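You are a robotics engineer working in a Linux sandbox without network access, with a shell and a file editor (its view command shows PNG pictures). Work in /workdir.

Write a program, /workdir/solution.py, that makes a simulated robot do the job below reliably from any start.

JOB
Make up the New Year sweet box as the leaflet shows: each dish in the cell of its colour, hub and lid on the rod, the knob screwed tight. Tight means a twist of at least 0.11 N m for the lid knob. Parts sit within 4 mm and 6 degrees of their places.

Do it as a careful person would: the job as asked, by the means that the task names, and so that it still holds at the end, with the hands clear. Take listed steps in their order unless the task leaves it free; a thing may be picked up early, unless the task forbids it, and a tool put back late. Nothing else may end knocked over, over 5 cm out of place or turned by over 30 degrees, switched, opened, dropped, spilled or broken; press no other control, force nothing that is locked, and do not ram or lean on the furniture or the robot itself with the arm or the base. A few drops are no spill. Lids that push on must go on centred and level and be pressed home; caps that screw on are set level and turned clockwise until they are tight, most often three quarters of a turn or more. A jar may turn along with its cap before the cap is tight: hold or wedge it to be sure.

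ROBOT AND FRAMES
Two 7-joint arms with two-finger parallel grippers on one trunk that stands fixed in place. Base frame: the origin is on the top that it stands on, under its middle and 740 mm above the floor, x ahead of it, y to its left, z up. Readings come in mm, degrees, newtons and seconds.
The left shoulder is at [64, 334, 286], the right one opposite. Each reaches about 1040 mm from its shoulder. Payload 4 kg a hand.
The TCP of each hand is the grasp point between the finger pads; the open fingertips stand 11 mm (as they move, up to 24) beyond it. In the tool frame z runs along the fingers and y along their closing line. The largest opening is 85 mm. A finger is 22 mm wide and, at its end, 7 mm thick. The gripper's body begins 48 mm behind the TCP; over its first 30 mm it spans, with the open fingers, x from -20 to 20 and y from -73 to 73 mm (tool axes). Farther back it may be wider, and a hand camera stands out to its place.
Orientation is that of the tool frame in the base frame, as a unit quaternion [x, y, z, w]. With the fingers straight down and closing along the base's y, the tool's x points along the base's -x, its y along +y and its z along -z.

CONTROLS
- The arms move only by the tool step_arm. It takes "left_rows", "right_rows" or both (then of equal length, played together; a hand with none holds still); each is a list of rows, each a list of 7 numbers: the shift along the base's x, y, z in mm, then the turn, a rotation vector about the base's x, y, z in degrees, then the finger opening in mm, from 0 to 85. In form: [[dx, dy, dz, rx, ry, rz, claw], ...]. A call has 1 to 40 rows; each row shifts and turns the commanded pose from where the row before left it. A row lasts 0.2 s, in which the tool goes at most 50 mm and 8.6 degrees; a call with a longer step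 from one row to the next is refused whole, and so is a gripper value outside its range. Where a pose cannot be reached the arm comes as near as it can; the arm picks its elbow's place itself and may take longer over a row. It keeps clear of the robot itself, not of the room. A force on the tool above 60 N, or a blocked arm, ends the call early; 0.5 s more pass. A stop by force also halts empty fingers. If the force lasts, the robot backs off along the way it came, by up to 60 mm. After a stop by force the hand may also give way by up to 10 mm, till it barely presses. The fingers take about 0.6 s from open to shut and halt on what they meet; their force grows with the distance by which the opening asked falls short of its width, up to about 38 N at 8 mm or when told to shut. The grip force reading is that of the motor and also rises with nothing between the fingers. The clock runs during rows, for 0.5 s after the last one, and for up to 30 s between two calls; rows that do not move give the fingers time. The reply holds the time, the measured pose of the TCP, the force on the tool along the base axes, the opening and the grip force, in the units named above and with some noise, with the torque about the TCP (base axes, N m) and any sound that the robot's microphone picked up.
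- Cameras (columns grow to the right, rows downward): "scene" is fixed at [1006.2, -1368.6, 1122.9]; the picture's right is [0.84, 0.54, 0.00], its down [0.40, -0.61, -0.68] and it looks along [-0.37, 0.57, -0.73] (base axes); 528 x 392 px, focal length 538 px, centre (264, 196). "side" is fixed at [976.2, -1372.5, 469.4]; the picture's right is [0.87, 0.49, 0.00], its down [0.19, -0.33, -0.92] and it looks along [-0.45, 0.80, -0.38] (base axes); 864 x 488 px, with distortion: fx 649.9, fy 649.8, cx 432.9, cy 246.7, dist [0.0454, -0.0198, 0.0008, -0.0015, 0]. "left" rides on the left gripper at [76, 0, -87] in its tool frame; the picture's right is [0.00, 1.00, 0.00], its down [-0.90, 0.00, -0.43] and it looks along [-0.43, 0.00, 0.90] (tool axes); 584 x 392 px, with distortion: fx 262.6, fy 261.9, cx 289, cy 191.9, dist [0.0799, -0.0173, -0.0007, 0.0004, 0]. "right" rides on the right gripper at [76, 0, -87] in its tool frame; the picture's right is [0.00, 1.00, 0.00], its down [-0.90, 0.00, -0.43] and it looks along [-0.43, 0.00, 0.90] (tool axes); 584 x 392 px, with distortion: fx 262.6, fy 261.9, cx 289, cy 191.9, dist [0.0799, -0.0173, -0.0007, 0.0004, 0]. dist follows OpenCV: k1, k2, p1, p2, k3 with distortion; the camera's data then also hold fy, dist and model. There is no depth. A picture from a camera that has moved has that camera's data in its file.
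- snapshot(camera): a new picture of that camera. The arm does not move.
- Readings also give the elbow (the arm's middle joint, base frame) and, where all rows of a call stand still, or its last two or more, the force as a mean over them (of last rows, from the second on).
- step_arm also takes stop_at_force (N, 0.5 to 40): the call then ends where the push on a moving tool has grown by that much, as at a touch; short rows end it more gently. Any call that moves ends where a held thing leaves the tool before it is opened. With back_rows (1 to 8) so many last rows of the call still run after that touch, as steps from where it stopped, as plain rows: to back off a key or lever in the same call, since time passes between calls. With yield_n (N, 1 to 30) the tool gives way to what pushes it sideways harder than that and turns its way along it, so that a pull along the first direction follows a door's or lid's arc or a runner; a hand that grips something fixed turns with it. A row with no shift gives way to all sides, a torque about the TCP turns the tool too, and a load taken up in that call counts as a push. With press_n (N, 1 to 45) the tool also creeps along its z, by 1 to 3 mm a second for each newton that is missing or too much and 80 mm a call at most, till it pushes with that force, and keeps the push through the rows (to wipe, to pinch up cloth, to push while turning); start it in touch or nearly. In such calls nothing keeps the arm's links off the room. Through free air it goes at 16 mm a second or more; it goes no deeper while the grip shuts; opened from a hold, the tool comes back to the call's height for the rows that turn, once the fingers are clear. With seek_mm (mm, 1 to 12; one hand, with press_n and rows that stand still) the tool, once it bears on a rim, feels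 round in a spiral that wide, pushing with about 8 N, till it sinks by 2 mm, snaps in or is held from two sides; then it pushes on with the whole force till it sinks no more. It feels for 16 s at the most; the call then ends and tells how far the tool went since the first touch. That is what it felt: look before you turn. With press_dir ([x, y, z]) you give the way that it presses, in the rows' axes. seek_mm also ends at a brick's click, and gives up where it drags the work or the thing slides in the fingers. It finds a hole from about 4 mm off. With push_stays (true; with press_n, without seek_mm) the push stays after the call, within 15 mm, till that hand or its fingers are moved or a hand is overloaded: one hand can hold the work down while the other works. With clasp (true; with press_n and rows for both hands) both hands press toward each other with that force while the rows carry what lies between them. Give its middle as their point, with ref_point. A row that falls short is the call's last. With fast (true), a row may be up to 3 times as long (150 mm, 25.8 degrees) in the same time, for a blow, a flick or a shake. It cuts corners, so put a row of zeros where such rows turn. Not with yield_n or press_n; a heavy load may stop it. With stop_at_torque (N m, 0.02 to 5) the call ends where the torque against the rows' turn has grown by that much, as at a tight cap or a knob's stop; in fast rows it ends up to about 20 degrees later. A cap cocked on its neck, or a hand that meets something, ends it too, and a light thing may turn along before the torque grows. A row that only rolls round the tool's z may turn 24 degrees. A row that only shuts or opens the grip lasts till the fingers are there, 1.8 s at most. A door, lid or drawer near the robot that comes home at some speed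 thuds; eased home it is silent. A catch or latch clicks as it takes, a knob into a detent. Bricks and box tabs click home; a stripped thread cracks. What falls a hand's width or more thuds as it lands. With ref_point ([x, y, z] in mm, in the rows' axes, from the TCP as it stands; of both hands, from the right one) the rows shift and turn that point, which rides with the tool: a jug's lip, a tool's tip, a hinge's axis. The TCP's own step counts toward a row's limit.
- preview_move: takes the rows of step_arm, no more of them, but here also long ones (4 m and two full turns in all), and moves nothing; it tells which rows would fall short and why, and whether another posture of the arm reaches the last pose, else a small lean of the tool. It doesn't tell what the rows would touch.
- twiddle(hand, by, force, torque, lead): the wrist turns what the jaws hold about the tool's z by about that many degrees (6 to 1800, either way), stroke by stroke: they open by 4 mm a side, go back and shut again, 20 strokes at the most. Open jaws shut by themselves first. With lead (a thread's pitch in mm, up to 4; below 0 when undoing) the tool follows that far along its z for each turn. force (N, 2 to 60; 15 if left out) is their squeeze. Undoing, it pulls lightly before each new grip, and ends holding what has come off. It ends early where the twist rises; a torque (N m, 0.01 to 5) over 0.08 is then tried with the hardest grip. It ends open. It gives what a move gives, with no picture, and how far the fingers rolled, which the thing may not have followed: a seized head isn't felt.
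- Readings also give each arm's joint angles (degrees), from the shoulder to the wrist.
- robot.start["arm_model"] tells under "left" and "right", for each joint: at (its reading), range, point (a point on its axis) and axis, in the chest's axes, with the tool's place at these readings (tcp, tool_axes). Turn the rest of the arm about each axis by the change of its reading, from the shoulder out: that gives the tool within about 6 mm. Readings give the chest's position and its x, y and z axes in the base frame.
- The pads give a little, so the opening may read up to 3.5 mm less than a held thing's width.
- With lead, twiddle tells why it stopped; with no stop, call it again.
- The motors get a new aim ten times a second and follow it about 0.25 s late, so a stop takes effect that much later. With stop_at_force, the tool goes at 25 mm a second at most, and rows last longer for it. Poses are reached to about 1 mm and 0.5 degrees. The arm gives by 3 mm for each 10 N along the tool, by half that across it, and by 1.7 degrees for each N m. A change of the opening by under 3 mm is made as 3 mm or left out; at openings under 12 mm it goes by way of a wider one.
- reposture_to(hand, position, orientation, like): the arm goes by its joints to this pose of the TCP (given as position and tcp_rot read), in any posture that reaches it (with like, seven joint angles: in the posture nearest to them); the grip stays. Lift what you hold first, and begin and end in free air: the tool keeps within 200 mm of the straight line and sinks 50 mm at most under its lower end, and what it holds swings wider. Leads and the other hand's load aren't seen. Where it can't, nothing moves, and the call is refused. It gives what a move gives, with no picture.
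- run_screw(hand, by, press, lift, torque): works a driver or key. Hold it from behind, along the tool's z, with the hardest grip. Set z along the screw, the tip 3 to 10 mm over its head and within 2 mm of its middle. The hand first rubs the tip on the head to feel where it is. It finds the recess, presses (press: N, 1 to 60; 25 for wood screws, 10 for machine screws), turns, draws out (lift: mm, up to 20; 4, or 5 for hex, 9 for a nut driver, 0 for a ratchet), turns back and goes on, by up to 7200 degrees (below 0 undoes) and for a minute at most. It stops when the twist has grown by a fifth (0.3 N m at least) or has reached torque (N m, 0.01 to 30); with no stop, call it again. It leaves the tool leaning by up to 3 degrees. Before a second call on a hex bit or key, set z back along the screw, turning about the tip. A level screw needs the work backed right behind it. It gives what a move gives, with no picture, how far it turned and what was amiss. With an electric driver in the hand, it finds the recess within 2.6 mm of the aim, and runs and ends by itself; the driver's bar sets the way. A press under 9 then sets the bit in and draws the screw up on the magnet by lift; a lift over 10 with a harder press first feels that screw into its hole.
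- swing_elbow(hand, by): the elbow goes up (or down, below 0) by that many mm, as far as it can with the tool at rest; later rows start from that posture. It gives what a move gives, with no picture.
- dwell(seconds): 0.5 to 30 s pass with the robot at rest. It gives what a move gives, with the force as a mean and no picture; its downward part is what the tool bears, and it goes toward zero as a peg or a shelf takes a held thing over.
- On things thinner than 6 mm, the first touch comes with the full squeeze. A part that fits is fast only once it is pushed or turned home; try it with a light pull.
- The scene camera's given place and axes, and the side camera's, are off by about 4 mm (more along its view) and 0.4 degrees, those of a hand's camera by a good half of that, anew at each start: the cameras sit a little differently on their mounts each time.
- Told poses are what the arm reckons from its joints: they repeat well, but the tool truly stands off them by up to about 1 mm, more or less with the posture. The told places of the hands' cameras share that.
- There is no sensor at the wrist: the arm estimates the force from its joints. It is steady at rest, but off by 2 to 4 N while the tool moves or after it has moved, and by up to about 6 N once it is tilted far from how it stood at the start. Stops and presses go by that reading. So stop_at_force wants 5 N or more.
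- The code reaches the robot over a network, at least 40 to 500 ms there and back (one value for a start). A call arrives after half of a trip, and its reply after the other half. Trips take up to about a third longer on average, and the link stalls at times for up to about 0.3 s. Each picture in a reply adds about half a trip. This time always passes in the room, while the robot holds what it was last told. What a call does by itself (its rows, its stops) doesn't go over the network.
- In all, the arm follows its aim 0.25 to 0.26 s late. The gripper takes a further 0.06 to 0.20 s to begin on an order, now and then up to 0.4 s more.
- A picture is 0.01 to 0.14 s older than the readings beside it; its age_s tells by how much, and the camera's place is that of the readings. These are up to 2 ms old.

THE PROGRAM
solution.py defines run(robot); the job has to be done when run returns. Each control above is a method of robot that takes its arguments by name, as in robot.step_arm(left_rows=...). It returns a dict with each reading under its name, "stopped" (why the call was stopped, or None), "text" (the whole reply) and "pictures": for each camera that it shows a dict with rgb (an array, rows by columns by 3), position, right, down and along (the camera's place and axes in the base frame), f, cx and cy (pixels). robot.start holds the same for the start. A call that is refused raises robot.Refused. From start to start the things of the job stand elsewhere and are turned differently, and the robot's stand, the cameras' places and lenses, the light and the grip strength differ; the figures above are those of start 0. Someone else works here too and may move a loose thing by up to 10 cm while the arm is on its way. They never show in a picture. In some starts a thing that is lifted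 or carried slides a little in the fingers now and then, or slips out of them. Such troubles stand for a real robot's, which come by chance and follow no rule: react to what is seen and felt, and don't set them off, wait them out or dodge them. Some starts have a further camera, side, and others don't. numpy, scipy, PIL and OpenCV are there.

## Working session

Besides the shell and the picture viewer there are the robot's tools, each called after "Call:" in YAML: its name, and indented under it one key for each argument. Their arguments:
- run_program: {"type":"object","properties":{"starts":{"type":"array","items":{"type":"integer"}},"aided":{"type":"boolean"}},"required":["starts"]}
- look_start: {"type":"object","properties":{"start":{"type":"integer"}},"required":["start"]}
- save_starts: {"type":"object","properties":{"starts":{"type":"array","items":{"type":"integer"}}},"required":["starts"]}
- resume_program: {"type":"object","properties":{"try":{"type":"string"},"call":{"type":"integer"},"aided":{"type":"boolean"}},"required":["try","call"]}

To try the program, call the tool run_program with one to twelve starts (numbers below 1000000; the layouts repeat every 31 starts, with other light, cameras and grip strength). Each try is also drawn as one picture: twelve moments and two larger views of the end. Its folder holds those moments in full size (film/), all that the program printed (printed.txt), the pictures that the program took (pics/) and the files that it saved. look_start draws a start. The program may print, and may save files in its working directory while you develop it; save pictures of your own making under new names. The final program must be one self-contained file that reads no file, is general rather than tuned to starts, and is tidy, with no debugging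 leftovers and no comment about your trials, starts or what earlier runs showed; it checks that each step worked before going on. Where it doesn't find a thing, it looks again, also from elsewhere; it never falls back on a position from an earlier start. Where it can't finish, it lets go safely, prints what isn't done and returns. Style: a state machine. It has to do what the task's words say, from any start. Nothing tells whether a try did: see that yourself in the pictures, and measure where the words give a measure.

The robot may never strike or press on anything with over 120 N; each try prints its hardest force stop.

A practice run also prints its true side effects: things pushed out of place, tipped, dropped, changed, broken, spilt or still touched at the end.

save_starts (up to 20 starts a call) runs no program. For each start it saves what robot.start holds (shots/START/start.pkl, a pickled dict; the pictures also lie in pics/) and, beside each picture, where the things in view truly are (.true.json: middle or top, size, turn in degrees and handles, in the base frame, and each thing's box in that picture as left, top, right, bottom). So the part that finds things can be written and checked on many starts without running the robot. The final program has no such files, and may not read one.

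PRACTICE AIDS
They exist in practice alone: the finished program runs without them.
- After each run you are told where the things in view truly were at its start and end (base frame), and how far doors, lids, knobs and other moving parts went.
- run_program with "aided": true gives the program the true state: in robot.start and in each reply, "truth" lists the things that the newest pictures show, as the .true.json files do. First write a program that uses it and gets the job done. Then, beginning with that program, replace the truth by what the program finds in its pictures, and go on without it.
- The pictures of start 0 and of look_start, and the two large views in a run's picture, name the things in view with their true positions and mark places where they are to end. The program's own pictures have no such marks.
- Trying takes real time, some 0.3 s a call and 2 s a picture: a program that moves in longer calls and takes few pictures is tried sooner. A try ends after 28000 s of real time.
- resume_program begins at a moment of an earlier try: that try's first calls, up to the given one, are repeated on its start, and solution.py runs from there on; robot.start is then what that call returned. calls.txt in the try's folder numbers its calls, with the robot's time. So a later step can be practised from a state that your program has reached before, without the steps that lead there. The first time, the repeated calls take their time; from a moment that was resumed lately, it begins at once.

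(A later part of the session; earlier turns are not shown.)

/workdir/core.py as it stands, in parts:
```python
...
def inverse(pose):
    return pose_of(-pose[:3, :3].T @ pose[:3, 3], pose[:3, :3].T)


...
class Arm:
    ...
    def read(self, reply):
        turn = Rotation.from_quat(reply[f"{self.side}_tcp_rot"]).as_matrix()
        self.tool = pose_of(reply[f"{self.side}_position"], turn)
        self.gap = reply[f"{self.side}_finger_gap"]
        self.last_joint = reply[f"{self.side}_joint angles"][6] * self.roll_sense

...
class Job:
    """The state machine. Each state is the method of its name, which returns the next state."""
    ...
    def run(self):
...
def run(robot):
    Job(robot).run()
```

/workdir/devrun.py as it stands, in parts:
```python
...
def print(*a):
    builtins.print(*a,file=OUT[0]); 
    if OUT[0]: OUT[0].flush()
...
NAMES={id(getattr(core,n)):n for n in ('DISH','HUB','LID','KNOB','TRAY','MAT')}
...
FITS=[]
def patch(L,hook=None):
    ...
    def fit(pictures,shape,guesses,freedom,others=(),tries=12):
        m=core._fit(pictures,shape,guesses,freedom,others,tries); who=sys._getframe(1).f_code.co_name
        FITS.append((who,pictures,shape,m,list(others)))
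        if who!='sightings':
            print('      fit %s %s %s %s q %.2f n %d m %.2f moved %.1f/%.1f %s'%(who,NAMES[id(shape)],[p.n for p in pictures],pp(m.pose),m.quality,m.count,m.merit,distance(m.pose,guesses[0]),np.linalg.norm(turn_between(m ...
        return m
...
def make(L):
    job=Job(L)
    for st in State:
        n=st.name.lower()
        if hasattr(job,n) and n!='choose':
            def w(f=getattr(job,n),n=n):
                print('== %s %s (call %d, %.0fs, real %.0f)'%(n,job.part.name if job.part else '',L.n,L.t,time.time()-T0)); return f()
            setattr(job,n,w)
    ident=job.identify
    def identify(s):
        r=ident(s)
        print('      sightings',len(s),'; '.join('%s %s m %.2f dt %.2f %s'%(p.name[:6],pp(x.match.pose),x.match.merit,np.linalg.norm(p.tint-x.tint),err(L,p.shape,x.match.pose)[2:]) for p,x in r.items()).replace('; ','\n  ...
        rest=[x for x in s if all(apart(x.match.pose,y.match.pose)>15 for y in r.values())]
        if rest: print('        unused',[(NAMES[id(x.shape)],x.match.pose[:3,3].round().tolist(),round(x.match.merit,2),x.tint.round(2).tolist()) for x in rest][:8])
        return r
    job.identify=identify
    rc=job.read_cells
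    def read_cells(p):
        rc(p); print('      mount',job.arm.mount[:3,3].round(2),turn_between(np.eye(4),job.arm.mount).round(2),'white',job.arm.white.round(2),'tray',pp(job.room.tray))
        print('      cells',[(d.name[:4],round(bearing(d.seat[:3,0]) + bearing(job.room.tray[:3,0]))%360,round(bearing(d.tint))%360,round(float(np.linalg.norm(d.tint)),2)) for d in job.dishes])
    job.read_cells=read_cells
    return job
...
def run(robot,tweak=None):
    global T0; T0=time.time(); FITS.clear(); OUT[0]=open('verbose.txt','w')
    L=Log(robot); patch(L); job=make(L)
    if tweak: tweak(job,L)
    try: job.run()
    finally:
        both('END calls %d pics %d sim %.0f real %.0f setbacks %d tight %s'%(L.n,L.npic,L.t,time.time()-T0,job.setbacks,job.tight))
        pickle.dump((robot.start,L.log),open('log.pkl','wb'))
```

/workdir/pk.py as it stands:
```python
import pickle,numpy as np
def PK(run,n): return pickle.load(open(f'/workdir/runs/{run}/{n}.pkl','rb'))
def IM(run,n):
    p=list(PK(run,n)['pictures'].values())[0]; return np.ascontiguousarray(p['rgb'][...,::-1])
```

```bash
cd /workdir; f=runs/013_start5/verbose.txt; sed -n '279,380p' $f | cut -c1-250
```

```text
== locate lotus seed dish (call 184, 324s, real 364)
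   #186 329s step[18] r [149.1, -197.7, 167.6] gap 85.2 F [2.9, 2.2, -0.6] q [-105, 0, -138, 139, -9, 51, 150] 
      sightings 2 lotus  (98.3 -194.9 4.8) yaw 177.4 tilt 9.4 m 0.79 dt 0.24 true lotus  d [ 0.3 -0.   0.1] tilt 9 dyaw -0.6
== pick lotus seed dish (call 187, 329s, real 369)
   #189 334s step[14] r [89.6, -187.7, 112.4] gap 85.2 F [0.1, 2.2, -0.5] q [-98, -20, -156, 137, -11, 49, 172] 
      fit pick DISH [190] (98.5 -195.3 4.3) yaw 177.4 tilt 9.4 q 0.87 n 110 m 0.79 moved 0.6/0.1 | true lotus  d [ 0.5 -0.4 -0.4] tilt 9 dyaw -0.6
      fit pick DISH [187, 190] (98.3 -195.3 4.5) yaw 177.3 tilt 9.2 q 0.83 n 234 m 0.79 moved 0.5/0.3 | true lotus  d [ 0.4 -0.3 -0.2] tilt 9 dyaw -0.7
   #191 336s step[5] r [91.6, -189.4, 84.2] gap 37.6 F [1.3, 0.5, 0.5] q [-101, -26, -159, 138, -14, 42, 175] 
   #192 337s step[6] r [92.9, -191.4, 61.7] gap 37.6 F [0.3, 1.9, 0.1] q [-107, -30, -165, 140, -14, 37, 176] 
   #193 338s step[2] r [93.1, -191.0, 61.9] gap 37.6 F [0.4, 2.0, 0.1] q [-107, -30, -165, 140, -14, 37, 176] 
   #194 340s step[5] r [93.1, -191.1, 61.9] gap 15.6 F [0.3, 2.0, 0.1] q [-107, -30, -165, 140, -14, 37, 176] 
== place lotus seed dish (call 194, 340s, real 381)
   #195 preview right hand would fall short: row 12, 13, 14, 15, 16, 17, 18, 19, 20, 21, 22, 23, 24, 25, 26, 27, 28, 29, 30 (row 12: joint 4 at its end (1 is at the shoulder); short by 7
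== stage lotus seed dish (call 195, 340s, real 382)
   #197 346s step[24] r [331.7, -202.0, 129.6] gap 15.6 F [3.8, 2.3, -2.6] q [-150, -35, -141, 112, -35, 74, 175] 
      fit measure_hold DISH [198] (326.5 -198.9 71.6) yaw 100.0 tilt 0.1 q 0.87 n 52 m 0.70 moved 0.6/0.1 | true lotus  d [-0.3 -0.7 -0.9] tilt 0 dyaw -0.0
      fit measure_hold DISH [198] (326.9 -199.0 71.7) yaw 99.9 tilt 0.9 q 0.89 n 52 m 0.72 moved 0.4/1.0 | true lotus  d [-0.3 -0.7 -0.8] tilt 0 dyaw -0.1
   #199 348s step[3] r [331.6, -202.0, 129.5] gap 15.6 F [3.7, 2.2, -2.5] q [-150, -35, -141, 112, -35, 74, 175] 
   #200 351s step[12] r [332.0, -201.0, 73.8] gap 15.6 F [3.1, 0.2, -2.5] q [-159, -40, -153, 114, -36, 63, 175] 
   #201 352s step[4] r [331.7, -201.0, 65.4] gap 15.6 F [2.2, -0.7, -0.3] q [-160, -41, -155, 115, -36, 61, 175] 
   #202 354s step[5] r [331.7, -201.0, 65.3] gap 27.9 F [2.1, -1.1, -1.3] q [-160, -41, -155, 115, -36, 61, 175] 
   #203 356s step[6] r [332.0, -201.0, 95.6] gap 27.9 F [3.4, 2.1, -1.6] q [-160, -37, -154, 114, -33, 65, 172] 
   #204 358s step[7] r [332.7, -201.1, 129.8] gap 85.2 F [3.2, 1.6, -2.9] q [-157, -33, -151, 112, -31, 70, 170] 
== locate lotus seed dish (call 204, 358s, real 404)
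   #206 361s step[11] r [360.2, -244.0, 171.9] gap 85.2 F [2.3, 1.8, -1.4] q [-146, -19, -139, 117, -25, 59, 148] 
      sightings 2 lotus  (327.8 -197.9 7.2) yaw 100.0 tilt 1.1 m 0.75 dt 0.21 true lotus  d [ 0.5  0.4 -1.3] tilt 0 dyaw -0.0
== pick lotus seed dish (call 207, 361s, real 408)
   #209 366s step[18] r [325.8, -196.7, 112.5] gap 85.2 F [1.6, 1.0, 0.2] q [-115, -25, -126, 129, -32, 39, 67] 
      fit pick DISH [210] (327.6 -197.8 7.4) yaw 99.9 tilt 0.3 q 0.83 n 148 m 0.76 moved 0.3/1.0 | true lotus  d [ 0.7  0.6 -1.1] tilt 0 dyaw -0.1
      fit pick DISH [207, 210] (327.5 -197.9 7.1) yaw 100.0 tilt 0.3 q 0.82 n 250 m 0.78 moved 0.3/0.9 | true lotus  d [ 0.6  0.4 -1.4] tilt 0 dyaw -0.0
   #211 368s step[5] r [326.4, -197.6, 84.1] gap 37.6 F [1.9, 1.9, -0.4] q [-121, -29, -131, 131, -39, 35, 74] 
   #212 369s step[3] r [327.8, -197.3, 85.3] gap 37.6 F [1.8, 1.9, -1.3] q [-121, -29, -131, 130, -38, 36, 74] 
   #213 371s step[6] r [327.3, -198.0, 62.4] gap 37.6 F [2.1, 1.2, -0.9] q [-125, -32, -135, 132, -44, 32, 79] 
   #214 372s step[2] r [327.3, -197.7, 62.5] gap 37.6 F [2.2, 1.0, -0.8] q [-124, -32, -135, 132, -44, 32, 79] 
   #215 374s step[5] r [327.3, -197.7, 62.5] gap 15.6 F [2.3, 1.0, -0.7] q [-124, -32, -135, 132, -44, 32, 79] 
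== place lotus seed dish (call 215, 374s, real 422)
   #217 381s step[29] r [223.5, -61.4, 155.5] gap 15.6 F [1.1, -0.1, -3.5] q [-102, -15, -151, 123, -11, 44, 138] 
      fit measure_hold DISH [218] (223.2 -61.5 100.7) yaw -135.5 tilt 0.2 q 0.60 n 94 m 0.53 moved 0.8/0.2 | true lotus  d [-0.2 -0.  -0.8] tilt 0 dyaw -0.5
      fit measure_hold DISH [218] (222.9 -61.4 101.0) yaw -135.6 tilt 0.7 q 0.63 n 94 m 0.55 moved 1.0/0.7 | true lotus  d [-0.3 -0.1 -0.5] tilt 0 dyaw -0.6
      fit follow_tray TRAY [218] (270.3 -14.5 7.9) yaw 44.9 tilt 0.0 q 0.76 n 151 m 0.70 moved 0.5/0.1 | true round  d [ 0.3 -0.5 -0.1] tilt 0
   #219 384s step[8] r [222.7, -61.3, 100.8] gap 15.6 F [1.0, 1.9, 1.1] q [-106, -23, -154, 127, -18, 34, 145] 
   #220 385s step[3] r [222.8, -61.2, 100.9] gap 15.6 F [1.0, 1.9, 1.1] q [-106, -23, -154, 127, -18, 34, 145] 
   #221 386s step[3] r [223.7, -61.1, 100.4] gap 15.6 F [0.1, 2.1, 1.0] q [-107, -22, -155, 127, -18, 34, 145] 
   #222 387s step[3] r [223.7, -61.0, 100.2] gap 15.6 F [0.7, 2.2, 0.9] q [-106, -23, -155, 127, -17, 34, 144] 
   #223 391s step[14] r [222.8, -61.3, 68.5] gap 15.6 F [1.4, 2.2, 0.8] q [-109, -27, -158, 129, -22, 28, 148] 
      fit measure_hold DISH [224] (222.4 -61.6 14.3) yaw -135.1 tilt 0.2 q 0.61 n 95 m 0.54 moved 0.6/0.2 | true lotus  d [-0.1 -1.  -0.2] tilt 0 dyaw -0.1
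      fit measure_hold DISH [224] (219.9 -62.1 16.8) yaw -134.8 tilt 0.8 q 0.70 n 92 m 0.62 moved 4.1/1.2 | true lotus  d [-2.7 -1.8  2.3] tilt 0 dyaw 0.2
   #225 394s step[9] r [223.2, -61.5, 105.2] gap 15.6 F [1.5, 2.9, -2.5] q [-105, -22, -154, 127, -17, 35, 144] 
      fit measure_hold DISH [226] (221.5 -61.0 53.0) yaw -135.2 tilt 0.7 q 0.60 n 96 m 0.52 moved 1.9/0.5 | true lotus  d [-2.   0.3  2.5] tilt 1 dyaw -0.2
      fit measure_hold DISH [226] (226.4 -60.9 50.7) yaw -135.1 tilt 5.8 q 0.60 n 88 m 0.52 moved 6.9/5.3 | true lotus  d [ 0.8 -0.4  0.2] tilt 1 dyaw -0.1
      fit follow_tray TRAY [226] (270.2 -14.8 7.8) yaw 44.8 tilt 0.0 q 0.81 n 136 m 0.74 moved 0.4/0.0 | true round  d [ 0.2 -0.8 -0.2] tilt 0
>> place, lotus seed dish: it does not go in
== recover lotus seed dish (call 226, 394s, real 451)
== stage lotus seed dish (call 226, 394s, real 451)
   #228 398s step[15] r [328.4, -199.5, 124.4] gap 15.6 F [1.7, 2.2, -1.6] q [-125, -21, -138, 127, -21, 40, 137] 
      fit measure_hold DISH [229] (327.5 -199.4 70.0) yaw -179.5 tilt 0.2 q 0.57 n 93 m 0.50 moved 2.4/0.4 | true lotus  d [-0.7  0.6  0.5] tilt 1 dyaw 0.5
      fit measure_hold DISH [229] (327.6 -200.6 68.6) yaw 180.0 tilt 1.6 q 0.65 n 95 m 0.58 moved 4.2/1.7 | true lotus  d [-0.5  0.  -0.9] tilt 1 dyaw -0.0
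   #230 400s step[3] r [326.9, -199.0, 127.4] gap 15.6 F [1.2, 2.0, -1.2] q [-126, -19, -138, 128, -22, 39, 139] 
   #231 403s step[12] r [327.3, -199.1, 71.7] gap 15.6 F [1.1, 2.4, -0.4] q [-135, -27, -147, 132, -33, 29, 150] 
   #232 404s step[4] r [327.3, -199.1, 62.9] gap 15.6 F [1.2, 2.2, 0.2] q [-136, -28, -149, 133, -35, 27, 152] 
   #233 406s step[5] r [327.3, -199.1, 62.9] gap 29.2 F [1.2, 2.3, 0.0] q [-136, -28, -149, 133, -35, 27, 152] 
   #234 408s step[6] r [327.2, -199.3, 92.6] gap 29.2 F [1.3, 2.2, -1.8] q [-131, -24, -143, 131, -29, 33, 146] 
   #235 410s step[7] r [327.2, -199.3, 128.1] gap 85.2 F [1.5, 2.5, -2.0] q [-125, -19, -138, 128, -22, 39, 139] 
== locate lotus seed dish (call 235, 410s, real 468)
   #237 413s step[9] r [359.5, -244.5, 172.0] gap 85.2 F [2.9, 1.9, -1.5] q [-144, -20, -136, 117, -26, 60, 149] 
      sightings 2 lotus  (327.8 -199.0 7.6) yaw -179.8 tilt 1.7 m 0.76 dt 0.21 true lotus  d [ 0.  -0.7 -0.9] tilt 0 dyaw 0.2
== pick lotus seed dish (call 238, 413s, real 471)
   #240 416s step[9] r [326.2, -198.3, 112.6] gap 85.2 F [1.0, 3.8, -0.8] q [-124, -21, -138, 130, -23, 35, 138] 
      fit pick DISH [241] (327.0 -199.5 6.8) yaw 179.9 tilt 0.9 q 0.73 n 148 m 0.67 moved 1.3/1.3 | true lotus  d [-0.3 -1.2 -1.7] tilt 0 dyaw -0.1
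      fit pick DISH [238, 241] (327.1 -199.4 7.0) yaw -180.0 tilt 1.2 q 0.74 n 250 m 0.71 moved 1.1/1.3 | true lotus  d [-0.2 -1.  -1.5] tilt 0 dyaw 0.0
   #242 418s step[5] r [326.4, -198.3, 84.5] gap 37.2 F [2.6, 1.1, -1.1] q [-129, -26, -144, 131, -27, 31, 141] 
   #243 420s step[6] r [327.0, -197.9, 62.6] gap 37.2 F [2.4, 1.2, -1.7] q [-132, -29, -147, 132, -31, 27, 145] 
   #244 421s step[2] r [327.0, -197.8, 62.6] gap 37.2 F [2.4, 1.2, -1.7] q [-132, -29, -148, 132, -32, 27, 145] 
   #245 423s step[5] r [327.0, -197.9, 62.6] gap 15.6 F [2.2, 0.9, -1.0] q [-132, -29, -147, 132, -32, 27, 145] 
== place lotus seed dish (call 245, 423s, real 481)
   #247 427s step[16] r [223.3, -61.9, 155.3] gap 15.6 F [2.0, 1.1, -1.5] q [-101, -16, -150, 122, -12, 45, 139] 
      fit measure_hold DISH [248] (222.9 -62.1 99.8) yaw -134.9 tilt 0.5 q 0.62 n 95 m 0.55 moved 0.3/0.3 | true lotus  d [ 0.6 -0.6 -0.7] tilt 2 dyaw 0.1
      fit measure_hold DISH [248] (222.3 -61.8 100.0) yaw -134.8 tilt 1.7 q 0.67 n 94 m 0.59 moved 0.9/1.4 | true lotus  d [ 0.4 -0.5 -0.5] tilt 2 dyaw 0.2
      fit follow_tray TRAY [248] (270.4 -14.4 8.0) yaw 44.9 tilt 0.0 q 0.77 n 147 m 0.71 moved 0.4/0.1 | true round  d [ 0.4 -0.4  0. ] tilt 0
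   #249 430s step[8] r [222.7, -61.4, 101.5] gap 15.6 F [1.9, 2.9, -1.5] q [-105, -23, -154, 127, -17, 34, 144] 
   #250 431s step[3] r [222.7, -61.2, 101.4] gap 15.6 F [1.6, 3.1, -1.4] q [-104, -23, -154, 126, -17, 35, 143] 
   #251 432s step[3] r [222.9, -61.6, 102.2] gap 15.6 F [2.3, 2.7, -1.9] q [-105, -23, -154, 127, -17, 34, 144] 
   #252 433s step[3] r [223.3, -60.7, 101.9] gap 15.6 F [3.1, 2.0, -2.2] q [-105, -23, -154, 127, -17, 34, 144] 
   #253 437s step[14] r [223.6, -61.2, 69.0] gap 15.6 F [3.0, 0.6, -0.9] q [-108, -27, -157, 129, -22, 28, 148] 
      fit measure_hold DISH [254] (223.5 -61.6 13.7) yaw -135.3 tilt 0.1 q 0.58 n 94 m 0.52 moved 0.2/0.3 | true lotus  d [ 0.1 -1.  -0.8] tilt 1 dyaw -0.3
      fit measure_hold DISH [254] (228.5 -61.4 15.8) yaw -135.4 tilt 8.8 q 0.66 n 85 m 0.58 moved 5.4/8.9 | true lotus  d [ 1.5 -1.   1.1] tilt 1 dyaw -0.4
   #255 440s step[9] r [223.3, -60.9, 107.0] gap 15.6 F [1.1, 3.0, -1.7] q [-104, -22, -153, 126, -17, 36, 144] 
      fit measure_hold DISH [256] (228.1 -61.2 54.7) yaw -135.4 tilt 8.7 q 0.55 n 84 m 0.48 moved 1.0/0.0 | true lotus  d [ 1.1 -0.8  2.1] tilt 1 dyaw -0.4
      fit measure_hold DISH [256] (222.7 -61.0 51.9) yaw -135.1 tilt 1.1 q 0.79 n 94 m 0.70 moved 5.8/9.7 | true lotus  d [-0.4 -0.7 -0.6] tilt 1 dyaw -0.1
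      fit follow_tray TRAY [256] (270.2 -14.6 7.9) yaw 44.8 tilt 0.0 q 0.81 n 136 m 0.74 moved 0.3/0.1 | true round  d [ 0.1 -0.7 -0.1] tilt 0
   #257 442s step[3] r [222.0, -61.1, 100.9] gap 15.6 F [1.2, 3.4, -1.0] q [-103, -23, -152, 127, -17, 34, 143] 
   #258 443s step[3] r [222.4, -60.6, 100.9] gap 15.6 F [1.1, 3.8, -1.2] q [-102, -23, -152, 127, -16, 34, 141] 
   #259 446s step[14] r [222.4, -60.9, 68.9] gap 15.6 F [2.3, 2.0, 0.7] q [-107, -28, -157, 129, -20, 27, 144] 
      fit measure_hold DISH [260] (222.6 -61.7 13.8) yaw -135.6 tilt 0.3 q 0.64 n 95 m 0.57 moved 0.3/0.1 | true lotus  d [-0.9 -1.  -0.7] tilt 0 dyaw -0.6
      fit measure_hold DISH [260] (222.5 -61.1 17.5) yaw -134.9 tilt 1.8 q 0.65 n 89 m 0.57 moved 3.8/1.8 | true lotus  d [-1.7 -0.8  3. ] tilt 0 dyaw 0.1
   #261 448s step[5] r [222.5, -60.7, 67.8] gap 29.2 F [2.6, 2.2, 0.8] q [-107, -28, -157, 129, -20, 27, 144] 
   #262 450s step[6] r [222.7, -60.3, 97.8] gap 29.2 F [1.0, 2.5, -0.3] q [-103, -23, -153, 127, -16, 33, 141] 
   #263 452s step[7] r [222.7, -60.0, 133.2] gap 85.2 F [1.7, 2.2, -2.3] q [-100, -19, -150, 124, -12, 40, 137] 
== check lotus seed dish (call 263, 452s, real 523)
      fit follow_tray TRAY [264] (270.2 -14.4 7.8) yaw 44.8 tilt 0.0 q 0.76 n 182 m 0.71 moved 0.3/0.1 | true round  d [ 0.2 -0.4 -0.2] tilt 0
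      fit sits_well DISH [264] (223.3 -60.8 13.5) yaw -135.4 tilt 0.7 q 0.71 n 139 m 0.66 moved 0.9/0.7 | true lotus  d [-0.4 -0.5 -1. ] tilt 0 dyaw -0.4
>> lotus seed dish is in place
```

```bash
cd /workdir; f=runs/013_start5/verbose.txt; sed -n '451,556p' $f | cut -c1-250
```

```text
== locate knob (call 311, 529s, real 626)
   #313 533s step[14] r [367.2, 246.0, 124.3] gap 85.2 F [-0.4, 1.8, -0.4] q [-95, -60, -127, 60, -38, 68, -34] 
      sightings 2 knob (423.4 252.8 6.2) yaw -0.4 tilt 3.3 m 0.71 dt 0.03 true lid kn d [ 1.4 -0.6 -1.9] tilt 0
   #316 539s step[21] r [421.0, 259.0, 115.1] gap 85.2 F [1.6, 2.3, -1.1] q [-113, -62, -131, 56, -64, 77, -89] 
   #318 preview right hand would fall short: row 6, 7, 8, 9, 10, 11, 12, 13, 14, 15, 16, 17, 18 (row 6: joint 4 at its end (1 is at the shoulder); short by 2.0 mm and 14.0 degrees; anoth
   #319 preview right hand would fall short: row 6, 7, 8, 9, 10, 11, 12, 13, 14, 15, 16, 17, 18, 19, 20 (row 6: joint 4 at its end (1 is at the shoulder); short by 2.0 mm and 14.0 degree
   #320 preview right hand would fall short: row 6, 7, 8, 9, 10, 11, 12, 13, 14, 15, 16, 17, 18, 19 (row 6: joint 4 at its end (1 is at the shoulder); short by 2.0 mm and 11.0 degrees; a
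   #321 preview right hand would fall short: row 5, 6, 7, 8, 9, 10, 11, 12, 13, 14, 15, 16, 17, 18, 19 (row 5: joint 4 at its end (1 is at the shoulder); short by 1.0 mm and 7.0 degrees;
   #322 preview right hand would fall short: row 5, 6, 7, 8, 9, 10, 11, 12, 13, 14, 15, 16, 17, 18, 19, 20 (row 5: joint 4 at its end (1 is at the shoulder); short by 1.0 mm and 7.0 degr
   #323 preview right hand would fall short: row 5, 6, 7, 8, 9, 10, 11, 12, 13, 14, 15, 16, 17, 18, 19, 20 (row 5: joint 4 at its end (1 is at the shoulder); short by 1.0 mm and 3.0 degr
   #324 preview right hand would fall short: row 7, 8, 9 (row 7: joint 3, 4 at its end (1 is at the shoulder); short by 2.0 mm and 12.0 degrees; another posture of the arm reaches the la
   #326 549s step[37] r [415.1, 183.5, 63.7] gap 85.2 F [2.1, 0.5, 0.2] q [-122, -53, -149, 109, -114, 55, 139] 
      fit study_knob KNOB [314, 317, 327] (422.0 253.6 6.4) yaw -0.1 tilt 4.5 q 0.76 n 171 m 0.71 moved 1.4/4.5 | true lid kn d [ 0.9 -0.3 -1.7] tilt 0
== pick knob (call 327, 549s, real 646)
   #329 554s step[15] r [427.0, 249.9, 86.6] gap 85.2 F [1.9, 3.1, 0.4] q [-110, -67, -125, 48, -58, 80, 44] 
      fit pick KNOB [330] (421.4 254.0 6.7) yaw -0.1 tilt 4.1 q 0.69 n 60 m 0.57 moved 0.8/0.9 | true lid kn d [ 0.1  0.2 -1.3] tilt 0
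      fit pick KNOB [314, 317, 327, 330] (422.0 253.8 6.2) yaw -0.1 tilt 3.9 q 0.67 n 231 m 0.64 moved 0.2/0.6 | true lid kn d [ 0.7 -0.2 -1.8] tilt 0
   #331 556s step[5] r [424.9, 251.0, 59.4] gap 51.2 F [1.5, 2.1, -2.3] q [-109, -69, -125, 50, -58, 78, 45] 
   #332 558s step[6] r [423.5, 250.9, 36.2] gap 51.2 F [-0.6, 0.5, -0.8] q [-108, -71, -126, 52, -60, 75, 46] 
   #333 559s step[2] r [423.2, 251.1, 36.5] gap 51.2 F [-0.6, 0.6, -0.8] q [-108, -71, -126, 52, -60, 75, 46] 
   #334 561s step[5] r [423.3, 251.0, 36.5] gap 29.6 F [-0.4, 0.6, -0.7] q [-108, -71, -126, 52, -60, 75, 46] 
== place knob (call 334, 561s, real 660)
   #336 566s step[21] r [270.2, -15.7, 133.9] gap 29.6 F [0.4, 1.9, -1.5] q [-82, -34, -111, 120, -50, 52, 78] 
      fit measure_hold KNOB [337] (270.2 -12.8 104.3) yaw 3.5 tilt 0.2 q 0.61 n 35 m 0.45 moved 0.8/0.0 | true lid kn d [ 0.3  0.2 -0.7] tilt 4
      fit measure_hold KNOB [337] (270.2 -15.5 105.8) yaw 4.1 tilt 20.8 q 0.77 n 30 m 0.55 moved 3.7/20.8 | true lid kn d [0.7 1.3 0.1] tilt 4
      fit follow_tray LID [337] (270.1 -14.5 41.5) yaw 43.8 tilt 0.0 q 0.64 n 148 m 0.59 moved 2.0/0.0 | true sweet  d [ 0.1 -0.5 -0.5] tilt 0
   #338 570s step[11] r [268.6, -24.8, 120.5] gap 29.6 F [2.0, 0.5, -1.9] q [-101, -27, -123, 140, -88, 45, 128] 
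   #339 571s step[5] r [269.1, -24.1, 120.0] gap 29.6 F [3.1, -0.7, -1.3] q [-101, -27, -123, 140, -88, 45, 128] ["stopped in row 3 (right hand): the force on the tool changed by as much as was asked; the commanded pose now lies on the row's line, as
      fit measure_hold KNOB [340] (271.2 -14.0 95.5) yaw 5.1 tilt 0.2 q 0.60 n 29 m 0.41 moved 1.8/0.0 | true lid kn d [1.2 1.  2.5] tilt 22
      fit measure_hold KNOB [340] (271.0 -12.5 96.2) yaw 4.8 tilt 7.8 q 0.65 n 34 m 0.47 moved 2.8/7.5 | true lid kn d [0.8 1.  3.1] tilt 22
   #341 573s step[4] r [268.5, -24.7, 125.8] gap 29.6 F [1.8, -0.2, -1.4] q [-100, -26, -122, 140, -86, 44, 126] 
      fit measure_hold KNOB [342] (270.7 -12.8 102.7) yaw 4.8 tilt 7.8 q 0.62 n 34 m 0.45 moved 0.8/0.0 | true lid kn d [0.4 0.8 3.6] tilt 22
      fit measure_hold KNOB [342] (270.2 -11.8 104.7) yaw 2.9 tilt 10.8 q 0.69 n 35 m 0.50 moved 3.0/3.9 | true lid kn d [0.1 1.1 5.6] tilt 22
      fit follow_tray LID [342] (270.1 -14.9 41.5) yaw 43.8 tilt 0.1 q 0.65 n 100 m 0.58 moved 0.7/0.1 | true sweet  d [ 0.1 -0.9 -0.5] tilt 0
   #343 575s step[6] r [268.7, -23.8, 119.0] gap 29.6 F [2.8, 0.8, -1.2] q [-94, -28, -121, 133, -73, 42, 107] 
   #344 577s step[5] r [268.7, -23.6, 114.7] gap 29.6 F [2.3, 0.7, 0.3] q [-94, -28, -121, 134, -75, 42, 109] ["stopped in row 5 (right hand): the force on the tool changed by as much as was asked; the commanded pose now lies on the row's line, as fa
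   #345 578s step[3] r [268.6, -23.4, 114.7] gap 29.6 F [2.6, 0.1, -0.5] q [-94, -29, -121, 134, -74, 41, 109] ["stopped in row 3 (right hand): the force on the tool changed by as much as was asked; the commanded pose now lies on the row's line, as f
   #346 587s step[3] r [267.7, -21.4, 112.7] gap 29.2 F [0.9, 5.3, -1.0] q [-93, -30, -120, 133, -74, 42, 108] ['the right tool went since the first touch: [-0.9, 1.8, -2.0]', 'stopped in row 3 (right hand): it sank and bears again, or is held from t
   #347 588s step[2] r [267.8, -21.4, 112.6] gap 29.2 F [1.6, 4.7, -0.8] q [-93, -30, -120, 133, -75, 43, 108] ["stopped in row 2 (right hand): the force on the tool changed by as much as was asked; the commanded pose now lies on the row's line, as f
      fit measure_hold KNOB [348] (269.1 -12.7 89.7) yaw 4.9 tilt 0.4 q 0.54 n 34 m 0.39 moved 1.7/0.0 | true lid kn d [1.1 2.4 4.7] tilt 0
      fit measure_hold KNOB [348] (267.3 -18.1 81.3) yaw 2.9 tilt 9.8 q 0.82 n 28 m 0.56 moved 8.8/9.5 | true lid kn d [-0.1 -1.3 -3.8] tilt 0
   #349 591s step[6] r [269.1, -23.2, 133.2] gap 29.2 F [3.2, 2.0, -3.5] q [-90, -27, -116, 132, -68, 43, 102] 
      fit measure_hold KNOB [350] (268.8 -20.2 101.7) yaw 2.9 tilt 9.9 q 0.71 n 27 m 0.49 moved 0.5/0.0 | true lid kn d [ 0.5 -1.4 -4.5] tilt 0
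      fit measure_hold KNOB [350] (269.6 -19.9 106.7) yaw 5.2 tilt 17.4 q 0.79 n 27 m 0.54 moved 4.9/8.4 | true lid kn d [1.1 0.4 0.2] tilt 0
      fit follow_tray LID [350] (268.8 -17.9 41.5) yaw 43.8 tilt 0.1 q 0.67 n 120 m 0.60 moved 3.3/0.1 | true sweet  d [ 0.8  0.1 -0.5] tilt 0
>> place, knob: it does not go in
== recover knob (call 350, 591s, real 725)
== stage knob (call 350, 591s, real 725)
   #352 595s step[14] r [315.6, -176.9, 103.1] gap 29.2 F [2.7, 1.7, -1.2] q [-146, -36, -130, 128, -56, 67, 172] 
      fit measure_hold KNOB [353] (311.9 -168.7 74.3) yaw 39.8 tilt 0.2 q 0.65 n 25 m 0.42 moved 1.9/0.0 | true lid kn d [-0.  -0.7 -2.7] tilt 10
      fit measure_hold KNOB [353] (311.5 -167.4 77.1) yaw 42.1 tilt 4.2 q 0.77 n 34 m 0.56 moved 5.0/4.7 | true lid kn d [-0.4 -0.1  0. ] tilt 10
   #354 596s step[3] r [315.6, -176.5, 98.6] gap 29.2 F [1.9, 3.9, -1.4] q [-142, -35, -129, 128, -55, 64, 168] 
   #355 600s step[12] r [316.0, -176.3, 42.8] gap 29.2 F [2.0, 1.5, -2.6] q [-150, -42, -140, 130, -63, 56, 176] 
   #356 601s step[4] r [316.3, -175.8, 35.7] gap 29.2 F [1.9, 1.8, 3.9] q [-154, -42, -146, 130, -63, 52, 176] 
   #357 604s step[5] r [316.4, -175.9, 35.7] gap 42.0 F [2.3, 2.0, -1.4] q [-154, -42, -146, 130, -63, 52, 176] 
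   #358 605s step[6] r [316.0, -176.1, 63.4] gap 42.0 F [2.9, 2.9, -0.6] q [-152, -37, -143, 129, -58, 55, 170] 
   #359 607s step[7] r [316.3, -175.7, 98.7] gap 85.2 F [2.6, 3.5, -2.0] q [-149, -32, -140, 128, -51, 58, 162] 
== locate knob (call 359, 607s, real 753)
   #361 610s step[9] r [328.5, -222.8, 128.3] gap 85.2 F [1.5, 0.8, -1.1] q [-136, -22, -130, 129, -38, 48, 141] 
      sightings 2 knob (313.3 -168.4 6.8) yaw 42.1 tilt 2.6 m 0.71 dt 0.05 true lid kn d [-0.2 -0.2 -1.2] tilt 0
   #364 616s step[24] r [307.6, -168.8, 116.4] gap 85.2 F [2.9, 3.9, -0.1] q [-112, -49, -108, 112, -42, 79, 32] 
   #367 621s step[20] r [312.8, -162.6, 116.7] gap 85.2 F [2.6, 1.5, -1.7] q [-112, -52, -86, 136, -69, 84, -26] 
      fit study_knob KNOB [362, 365, 368] (312.6 -168.2 6.6) yaw 0.0 tilt 0.9 q 0.74 n 171 m 0.69 moved 0.2/0.9 | true lid kn d [-0.3 -0.1 -1.4] tilt 0
== pick knob (call 368, 621s, real 768)
   #370 625s step[11] r [312.9, -167.7, 83.5] gap 85.2 F [2.0, 2.8, -0.7] q [-97, -66, -83, 129, -66, 81, -44] 
      fit pick KNOB [371] (312.9 -168.6 7.1) yaw 0.0 tilt 0.2 q 0.80 n 61 m 0.66 moved 0.7/0.9 | true lid kn d [-0.1 -0.6 -0.9] tilt 0
      fit pick KNOB [362, 365, 368, 371] (312.7 -168.0 6.5) yaw 0.1 tilt 0.7 q 0.73 n 232 m 0.69 moved 0.2/1.1 | true lid kn d [-0.2 -0.1 -1.5] tilt 0
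   #372 628s step[5] r [313.3, -168.3, 56.7] gap 51.2 F [2.3, 3.1, -0.8] q [-99, -69, -86, 131, -71, 79, -41] 
   #373 629s step[6] r [312.6, -167.9, 33.8] gap 51.2 F [2.6, 2.9, -0.8] q [-100, -71, -90, 132, -75, 78, -39] 
   #374 630s step[2] r [312.6, -167.8, 34.1] gap 51.2 F [2.6, 3.0, -0.8] q [-100, -71, -90, 132, -75, 78, -39] 
   #375 632s step[5] r [312.6, -167.8, 34.1] gap 29.6 F [2.6, 3.1, -0.7] q [-100, -71, -90, 132, -75, 78, -39] 
== place knob (call 375, 632s, real 782)
   #377 637s step[16] r [268.4, -17.5, 131.4] gap 29.6 F [1.6, 1.6, -0.8] q [-77, -50, -97, 114, -54, 70, -65] 
      fit measure_hold KNOB [378] (268.8 -18.1 104.5) yaw 24.0 tilt 0.1 q 0.55 n 36 m 0.41 moved 0.9/0.0 | true lid kn d [ 0.8 -0.2 -1.5] tilt 0
      fit measure_hold KNOB [378] (270.0 -18.8 106.6) yaw 23.7 tilt 2.4 q 0.66 n 36 m 0.49 moved 3.3/2.5 | true lid kn d [ 1.6 -1.1  0.6] tilt 0
      fit follow_tray LID [378] (269.1 -18.4 41.8) yaw 43.7 tilt 0.1 q 0.64 n 164 m 0.60 moved 0.6/0.1 | true sweet  d [ 1.2 -0.4 -0.2] tilt 0
   #379 639s step[4] r [268.7, -16.4, 119.8] gap 29.6 F [1.0, 3.3, -1.0] q [-80, -52, -99, 112, -54, 72, -65] 
   #380 641s step[5] r [269.0, -16.6, 110.8] gap 30.0 F [2.1, 0.7, 3.3] q [-80, -52, -100, 112, -55, 71, -64] 
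      fit measure_hold KNOB [381] (269.9 -19.1 86.1) yaw 23.6 tilt 0.1 q 0.65 n 36 m 0.48 moved 0.5/0.0 | true lid kn d [ 1.9 -2.1  1.1] tilt 0
      fit measure_hold KNOB [381] (269.8 -19.7 86.8) yaw 23.7 tilt 1.5 q 0.69 n 34 m 0.51 moved 1.4/1.3 | true lid kn d [ 2.  -2.5  1.8] tilt 0
   #382 644s step[5] r [268.9, -16.6, 110.8] gap 43.6 F [2.2, 1.9, -1.5] q [-80, -52, -100, 112, -55, 71, -64] 
   #383 646s step[6] r [270.4, -15.9, 138.7] gap 43.6 F [2.0, 3.2, -0.5] q [-79, -50, -97, 110, -52, 74, -66] 
   #384 648s step[7] r [269.7, -15.4, 173.3] gap 84.8 F [1.7, 1.6, -2.0] q [-77, -48, -94, 107, -48, 78, -69] 
== check knob (call 384, 648s, real 805)
      fit follow_tray LID [385] (268.9 -18.0 41.8) yaw 43.7 tilt 0.0 q 0.66 n 176 m 0.62 moved 0.5/0.1 | true sweet  d [ 0.9 -0.  -0.2] tilt 0
      fit sits_well KNOB [385] (269.4 -18.1 85.8) yaw 43.7 tilt 0.9 q 0.59 n 61 m 0.49 moved 1.2/0.9 | true lid kn d [ 1.5 -1.2  0.8] tilt 0
>> knob is in place
== screw  (call 385, 648s, real 806)
   #386 653s step[23] r [268.9, -18.0, 148.5] gap 84.8 F [0.4, 2.9, -2.0] q [-88, -30, -124, 112, -31, 54, 35] 
      fit follow_tray LID [387] (268.8 -17.4 41.7) yaw 43.6 tilt 0.0 q 0.65 n 167 m 0.61 moved 0.7/0.1 | true sweet  d [ 0.7  0.6 -0.3] tilt 0
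   #388 655s step[4] r [268.6, -17.4, 135.6] gap 52.0 F [0.3, 2.7, -2.1] q [-89, -32, -126, 113, -33, 52, 36] 
   #389 657s step[6] r [268.8, -17.2, 113.1] gap 52.0 F [3.1, 3.2, -0.3] q [-91, -33, -129, 115, -35, 48, 38] 
   #390 658s step[2] r [268.8, -17.0, 113.4] gap 52.0 F [3.1, 3.2, -0.2] q [-91, -33, -129, 115, -35, 48, 38] 
   #391 721s twid[0] r [268.7, -17.5, 111.8] gap 43.6 F [0.4, 2.6, -1.5] q [-111, -27, -158, 115, -15, 42, 99] ['fingers rolled: 641.0', 'strokes: 5']
   #392 767s twid[0] r [268.6, -17.8, 111.1] gap 42.8 F [-0.3, 1.8, -2.2] q [-106, -28, -150, 115, -20, 42, 76] ['fingers rolled: 427.0', 'strokes: 5', 'stopped: the twist at the wrist rose to the torque asked for']
   #393 779s twid[0] r [268.5, -17.7, 110.8] gap 44.9 F [1.6, 3.1, -1.7] q [-104, -28, -149, 115, -21, 43, 75] ['fingers rolled: 1.0', 'strokes: 2', 'stopped: the twist at the wrist rose to the torque asked for']
   #394 781s step[5] r [268.5, -17.7, 110.8] gap 57.6 F [1.7, 3.1, -1.7] q [-104, -28, -149, 115, -21, 43, 75] 
   #395 783s step[6] r [269.0, -17.9, 140.9] gap 57.6 F [0.8, 2.1, -2.0] q [-102, -25, -146, 113, -18, 48, 73] 
   #396 785s step[7] r [268.7, -17.7, 175.4] gap 85.2 F [2.3, 2.9, 0.0] q [-101, -22, -145, 110, -15, 53, 69] 
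   #399 788s step[9] r [269.2, -17.5, 190.7] gap 85.2 F [0.0, 2.1, 0.1] q [-90, -32, -141, 96, -3, 70, 55] 
      fit follow_tray LID [397] (267.9 -17.2 41.5) yaw 43.6 tilt 0.0 q 0.64 n 177 m 0.60 moved 1.0/0.0 | true sweet  d [-0.1 -0.2 -0.5] tilt 0
      fit sits_well KNOB [397, 400] (267.5 -16.6 82.0) yaw 43.6 tilt 0.9 q 0.71 n 124 m 0.65 moved 0.9/0.9 | true lid kn d [-0.3  0.5 -0. ] tilt 0
   #401 790s step[9] r [269.1, -18.0, 285.9] gap 85.2 F [2.5, 4.1, -0.6] q [-96, -14, -140, 98, -9, 72, 64] 
>> the box is made up and its knob is tight
>> END calls 401 pics 93 sim 790 real 1086 setbacks 2 tight True
```

```bash
cd /workdir; cat ov.py mont.py; ls -la runs/013_start*/log.pkl; ls runs/013_start2/pics | head; python - <<'E'
import pickle
s,log=pickle.load(open('runs/013_start2/log.pkl','rb'))
for n,kw,r in log:
    if n=='snapshot':
        print(r.keys()); print(r['pictures']['right'].keys()); print(r['truth'][0]); print(r['text'][:600]); break
E
```

```text
from core import *
from pk import *
from mont import mont
import time
c6=np.load('/workdir/cam6.npy')
M6=pose_of(c6[:3],c6[3:])
def tool_of(r,h='right'):
    return pose_of(r[h+'_position'],Rotation.from_quat(r[h+'_tcp_rot']).as_matrix())
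def pic(run,n,mount=M6,h='right'):
    r=PK(run,n); return Picture(r['pictures'][h],tool_of(r,h),r[h+'_finger_gap'],mount)
def draw(P,items,scale=2,mask=True,crop=None):
    im=cv2.resize(P.rgb.clip(0,255).astype(np.uint8)[...,::-1],None,fx=scale,fy=scale,interpolation=cv2.INTER_CUBIC)
    im=(255*(im/255.)**0.75).astype(np.uint8)
    if mask:
        cs,_=cv2.findContours(cv2.resize(P.free,None,fx=scale,fy=scale,interpolation=0),cv2.RETR_LIST,cv2.CHAIN_APPROX_NONE)
        cv2.drawContours(im,cs,-1,(255,0,255),1)
    allp=[]
    for k,(shape,pose) in enumerate(items):
        e=P.edges_of(shape,pose)
        if not len(e): continue
        px=(P.pixels(carry_points(pose,e[:,:3]))+.5)*scale-.5
        if k==0: allp=px
        for p in px: cv2.circle(im,(int(p[0]*16),int(p[1]*16)),16,(0,255,0) if k==0 else (255,255,0),-1,cv2.LINE_AA,4)
    if crop and len(allp):
        c=((allp.min(0)+allp.max(0))/2).astype(int)
        im=cv2.getRectSubPix(im,(crop,crop),(float(c[0]),float(c[1])))
    return im
def pp(p): return '%s yaw %.2f tilt %.2f'%(p[:3,3].round(2),bearing(p[:3,0]),tilt_of(p))
import sys,cv2,numpy as np
def mont(files,out,cols,scale=1,labels=None):
    ims=[cv2.imread(f) if isinstance(f,str) else f for f in files]
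    ims=[cv2.resize(i,None,fx=scale,fy=scale,interpolation=cv2.INTER_AREA if scale<1 else cv2.INTER_CUBIC) for i in ims]
    h=max(i.shape[0] for i in ims); w=max(i.shape[1] for i in ims)
    rows=(len(ims)+cols-1)//cols
    M=np.zeros((rows*h,cols*w,3),np.uint8)
    for k,i in enumerate(ims):
        i=i.copy()
        if labels: cv2.putText(i,str(labels[k]),(4,18),0,0.6,(0,255,255),2)
        M[k//cols*h:k//cols*h+i.shape[0],k%cols*w:k%cols*w+i.shape[1]]=i
    cv2.imwrite(out,M)
-rw-r--r-- 1 agent agent 66592772 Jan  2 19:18 runs/013_start2/log.pkl
-rw-r--r-- 1 agent agent 33508826 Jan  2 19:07 runs/013_start4/log.pkl
-rw-r--r-- 1 agent agent 68826235 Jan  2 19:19 runs/013_start5/log.pkl
-rw-r--r-- 1 agent agent 48339959 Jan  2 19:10 runs/013_start8/log.pkl
000_left.json
000_left.png
000_right.json
000_right.png
000_scene.json
000_scene.png
000_side.json
000_side.png
006_right.json
006_right.png
dict_keys(['stopped', 'text', 'taken', 'truth', 'pictures'])
dict_keys(['position', 'right', 'down', 'along', 'f', 'cx', 'cy', 'fy', 'dist', 'model', 'age_s', 'rgb', 'n'])
{'name': 'red date dish', 'centre': [446.0, -497.0, 32.0], 'size': [68.0, 73.0, 47.0], 'yaw': 43.0, 'tilt': 0, 'foot_top_z': [8.0, 55.0]}
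taken
```

```bash
cd /workdir; tail -22 runs/013_start8/verbose.txt | cut -c1-250 | head -8; grep -n "knob" runs/013_start8/verbose.txt | cut -c1-220 | head -20; echo; grep -n -B14 ">> pick, dried" runs/013_start4/verbose.txt | cut -c1-250
```

```text
>> recover, knob: 98.3 is not a number from 0 to 85
== recover knob (call 267, 477s, real 554)
   REFUSED step_arm 98.3 is not a number from 0 to 85
>> recover, knob: 98.3 is not a number from 0 to 85
== recover knob (call 267, 477s, real 554)
   REFUSED step_arm 98.3 is not a number from 0 to 85
>> recover, knob: 98.3 is not a number from 0 to 85
== recover knob (call 267, 477s, real 554)
29:                  knob (382.0 -691.3 2.0) yaw 0.2 tilt 3.7 m 0.52 dt 0.12 true lid kn d [ 2.4  0.9 -0. ] tilt 49
34:                  knob (379.9 -691.0 -2.3) yaw -0.5 tilt 7.2 m 0.56 dt 0.06 true lid kn d [-0.2  0.2 -4.4] tilt 49
43:                  knob (379.9 -691.0 -2.3) yaw -0.5 tilt 7.2 m 0.56 dt 0.06 true lid kn d [-0.2  0.2 -4.4] tilt 49
55:                  knob (379.9 -691.0 -2.3) yaw -0.5 tilt 7.2 m 0.56 dt 0.06 true lid kn d [-0.2  0.2 -4.4] tilt 49
68:                  knob (379.9 -691.0 -2.3) yaw -0.5 tilt 7.2 m 0.56 dt 0.06 true lid kn d [-0.2  0.2 -4.4] tilt 49
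386:== locate knob (call 264, 470s, real 548)
389:>> locate, knob: it is not where it was last seen
390:== recover knob (call 267, 477s, real 554)
392:>> recover, knob: 98.3 is not a number from 0 to 85
393:== recover knob (call 267, 477s, real 554)
395:>> recover, knob: 98.3 is not a number from 0 to 85
396:== recover knob (call 267, 477s, real 554)
398:>> recover, knob: 98.3 is not a number from 0 to 85
399:== recover knob (call 267, 477s, real 554)
401:>> recover, knob: 98.3 is not a number from 0 to 85
402:== recover knob (call 267, 477s, real 554)
404:>> recover, knob: 98.3 is not a number from 0 to 85
405:== recover knob (call 267, 477s, real 554)
407:>> recover, knob: 98.3 is not a number from 0 to 85
408:== recover knob (call 267, 477s, real 554)

244-      fit measure_hold DISH [160] (510.7 -603.4 13.8) yaw -180.0 tilt 2.1 q 0.74 n 90 m 0.65 moved 0.6/2.1 | true haw ca d [ 0.1  0.9 -0.7] tilt 0 dyaw 0.0
245-   #161 299s step[5] r [510.9, -604.4, 69.6] gap 28.8 F [0.0, 0.6, -0.8] q [111, -74, 97, 89, 74, 84, 27] 
246-   #162 301s step[6] r [510.9, -604.7, 99.6] gap 29.2 F [-0.3, 0.0, -1.9] q [110, -72, 95, 88, 71, 86, 28] 
247-   #163 303s step[7] r [510.6, -604.4, 134.5] gap 85.1 F [-0.1, -0.5, -3.7] q [110, -69, 93, 86, 68, 89, 30] 
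248-== check haw candy dish (call 163, 303s, real 360)
249-      fit follow_tray TRAY [164] (577.5 -604.7 8.4) yaw 0.0 tilt 0.1 q 0.83 n 193 m 0.78 moved 0.4/0.1 | true round  d [0.5 0.3 0.4] tilt 0
250-      fit sits_well DISH [164] (510.7 -604.8 14.0) yaw 180.0 tilt 0.4 q 0.90 n 126 m 0.82 moved 0.5/0.4 | true haw ca d [ 0.4  0.3 -0.5] tilt 0 dyaw -0.0
251->> haw candy dish is in place
252-== locate dried plum dish (call 164, 303s, real 361)
253-   #166 307s step[14] r [265.8, -534.1, 168.8] gap 85.1 F [0.4, -0.8, -2.3] q [68, -66, 69, 128, 54, 80, 21] 
254-      sightings 2 dried  (306.5 -498.0 7.9) yaw 37.6 tilt 1.4 m 0.84 dt 0.16 true dried  d [ 0.2  0.  -0.5] tilt 0 dyaw -0.4
255-== pick dried plum dish (call 167, 307s, real 365)
256-   #169 312s step[15] r [307.5, -495.9, 113.6] gap 85.1 F [1.0, 0.0, -0.5] q [91, -49, 95, 131, 59, 63, -39] 
257-      fit pick DISH [170] (307.2 -497.3 7.9) yaw 37.5 tilt 1.2 q 0.13 n 147 m 0.12 moved 1.0/0.2 | true dried  d [-78.1  36.6  -0.6] tilt 0 dyaw 3.5
258:>> pick, dried plum dish: it has moved
```

```bash
cd /workdir; python - <<'E'
s=open('devrun.py').read()
s=s.replace("FITS.append((who,pictures,shape,m,list(others)))",
"""for p in pictures: PICS[p.n]=dict(tool=p.tool,gap=p.gap,mount=inverse(p.told)@p.pose)
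        FITS.append(dict(who=who,caller=sys._getframe(2).f_code.co_name,pics=[p.n for p in pictures],shape=NAMES[id(shape)],guesses=list(guesses),freedom=freedom,
                         others=[(NAMES[id(a)],b) for a,b in others],pose=m.pose,merit=m.merit,count=m.count,truth=dict(L.truth),
                         part=L.job.part.name if L.job.part else None,tray=L.job.room.tray,
                         bodies=[(NAMES[id(a)],b) for a,b in L.job.room.bodies(but=L.job.part)]))""")
s=s.replace("FITS=[]\n","FITS=[]; PICS={}\n")
s=s.replace("    job=Job(L)\n","    job=Job(L); L.job=job\n")
s=s.replace("        pickle.dump((robot.start,L.log),open('log.pkl','wb'))",
"""        pickle.dump((FITS,PICS),open('fits.pkl','wb'))
        if not getattr(robot,'fake',False):
            pickle.dump((robot.start,L.log),open('log.pkl','wb')); open('core_used.py','w').write(open('/workdir/core.py').read())""")
open('devrun.py','w').write(s)
E
cat > replay.py <<'E'
"""replay a logged run with the current core (until it deviates)"""
import sys,os,pickle
sys.path.insert(0,'/workdir')
import numpy as np
class Diverged(BaseException): pass
class Fake:
    fake=True
    class Refused(Exception): pass
    def __init__(s,path):
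        s.start,s.log=pickle.load(open(path,'rb')); s.i=0
    def __getattr__(s,name):
        def call(**kw):
            if s.i>=len(s.log): raise Diverged('end')
            n,k,r=s.log[s.i]; s.i+=1
            if n!=name: raise Diverged('%d: %s vs %s'%(s.i,n,name))
            if isinstance(r,tuple): raise s.Refused(r[1])
            return r
        return call
if __name__=='__main__':
    import devrun
    os.chdir(sys.argv[1]); 
    try: devrun.run(Fake('log.pkl'))
    except Diverged as e: print('diverged',e)
E
(python replay.py runs/013_start2 > /tmp/r2.txt; python replay.py runs/013_start4 >/tmp/r4.txt) & (python replay.py runs/013_start5 >/tmp/r5.txt; python replay.py runs/013_start8 >/tmp/r8.txt); wait; tail -qn2 /tmp/r?.txt
```

```text
the box is made up and its knob is tight
END calls 365 pics 90 sim 745 real 34 setbacks 4 tight True
not done: the dried plum dish is not in place; the lotus seed dish is not in place; the peanut dish is not in place; the lid is not in place; the knob is not in place; the knob is not screwed tight
END calls 170 pics 43 sim 312 real 20 setbacks 9 tight False
the box is made up and its knob is tight
END calls 401 pics 93 sim 790 real 37 setbacks 2 tight True
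not done: the knob is not in place; the knob is not screwed tight
END calls 267 pics 64 sim 477 real 26 setbacks 9 tight False
```

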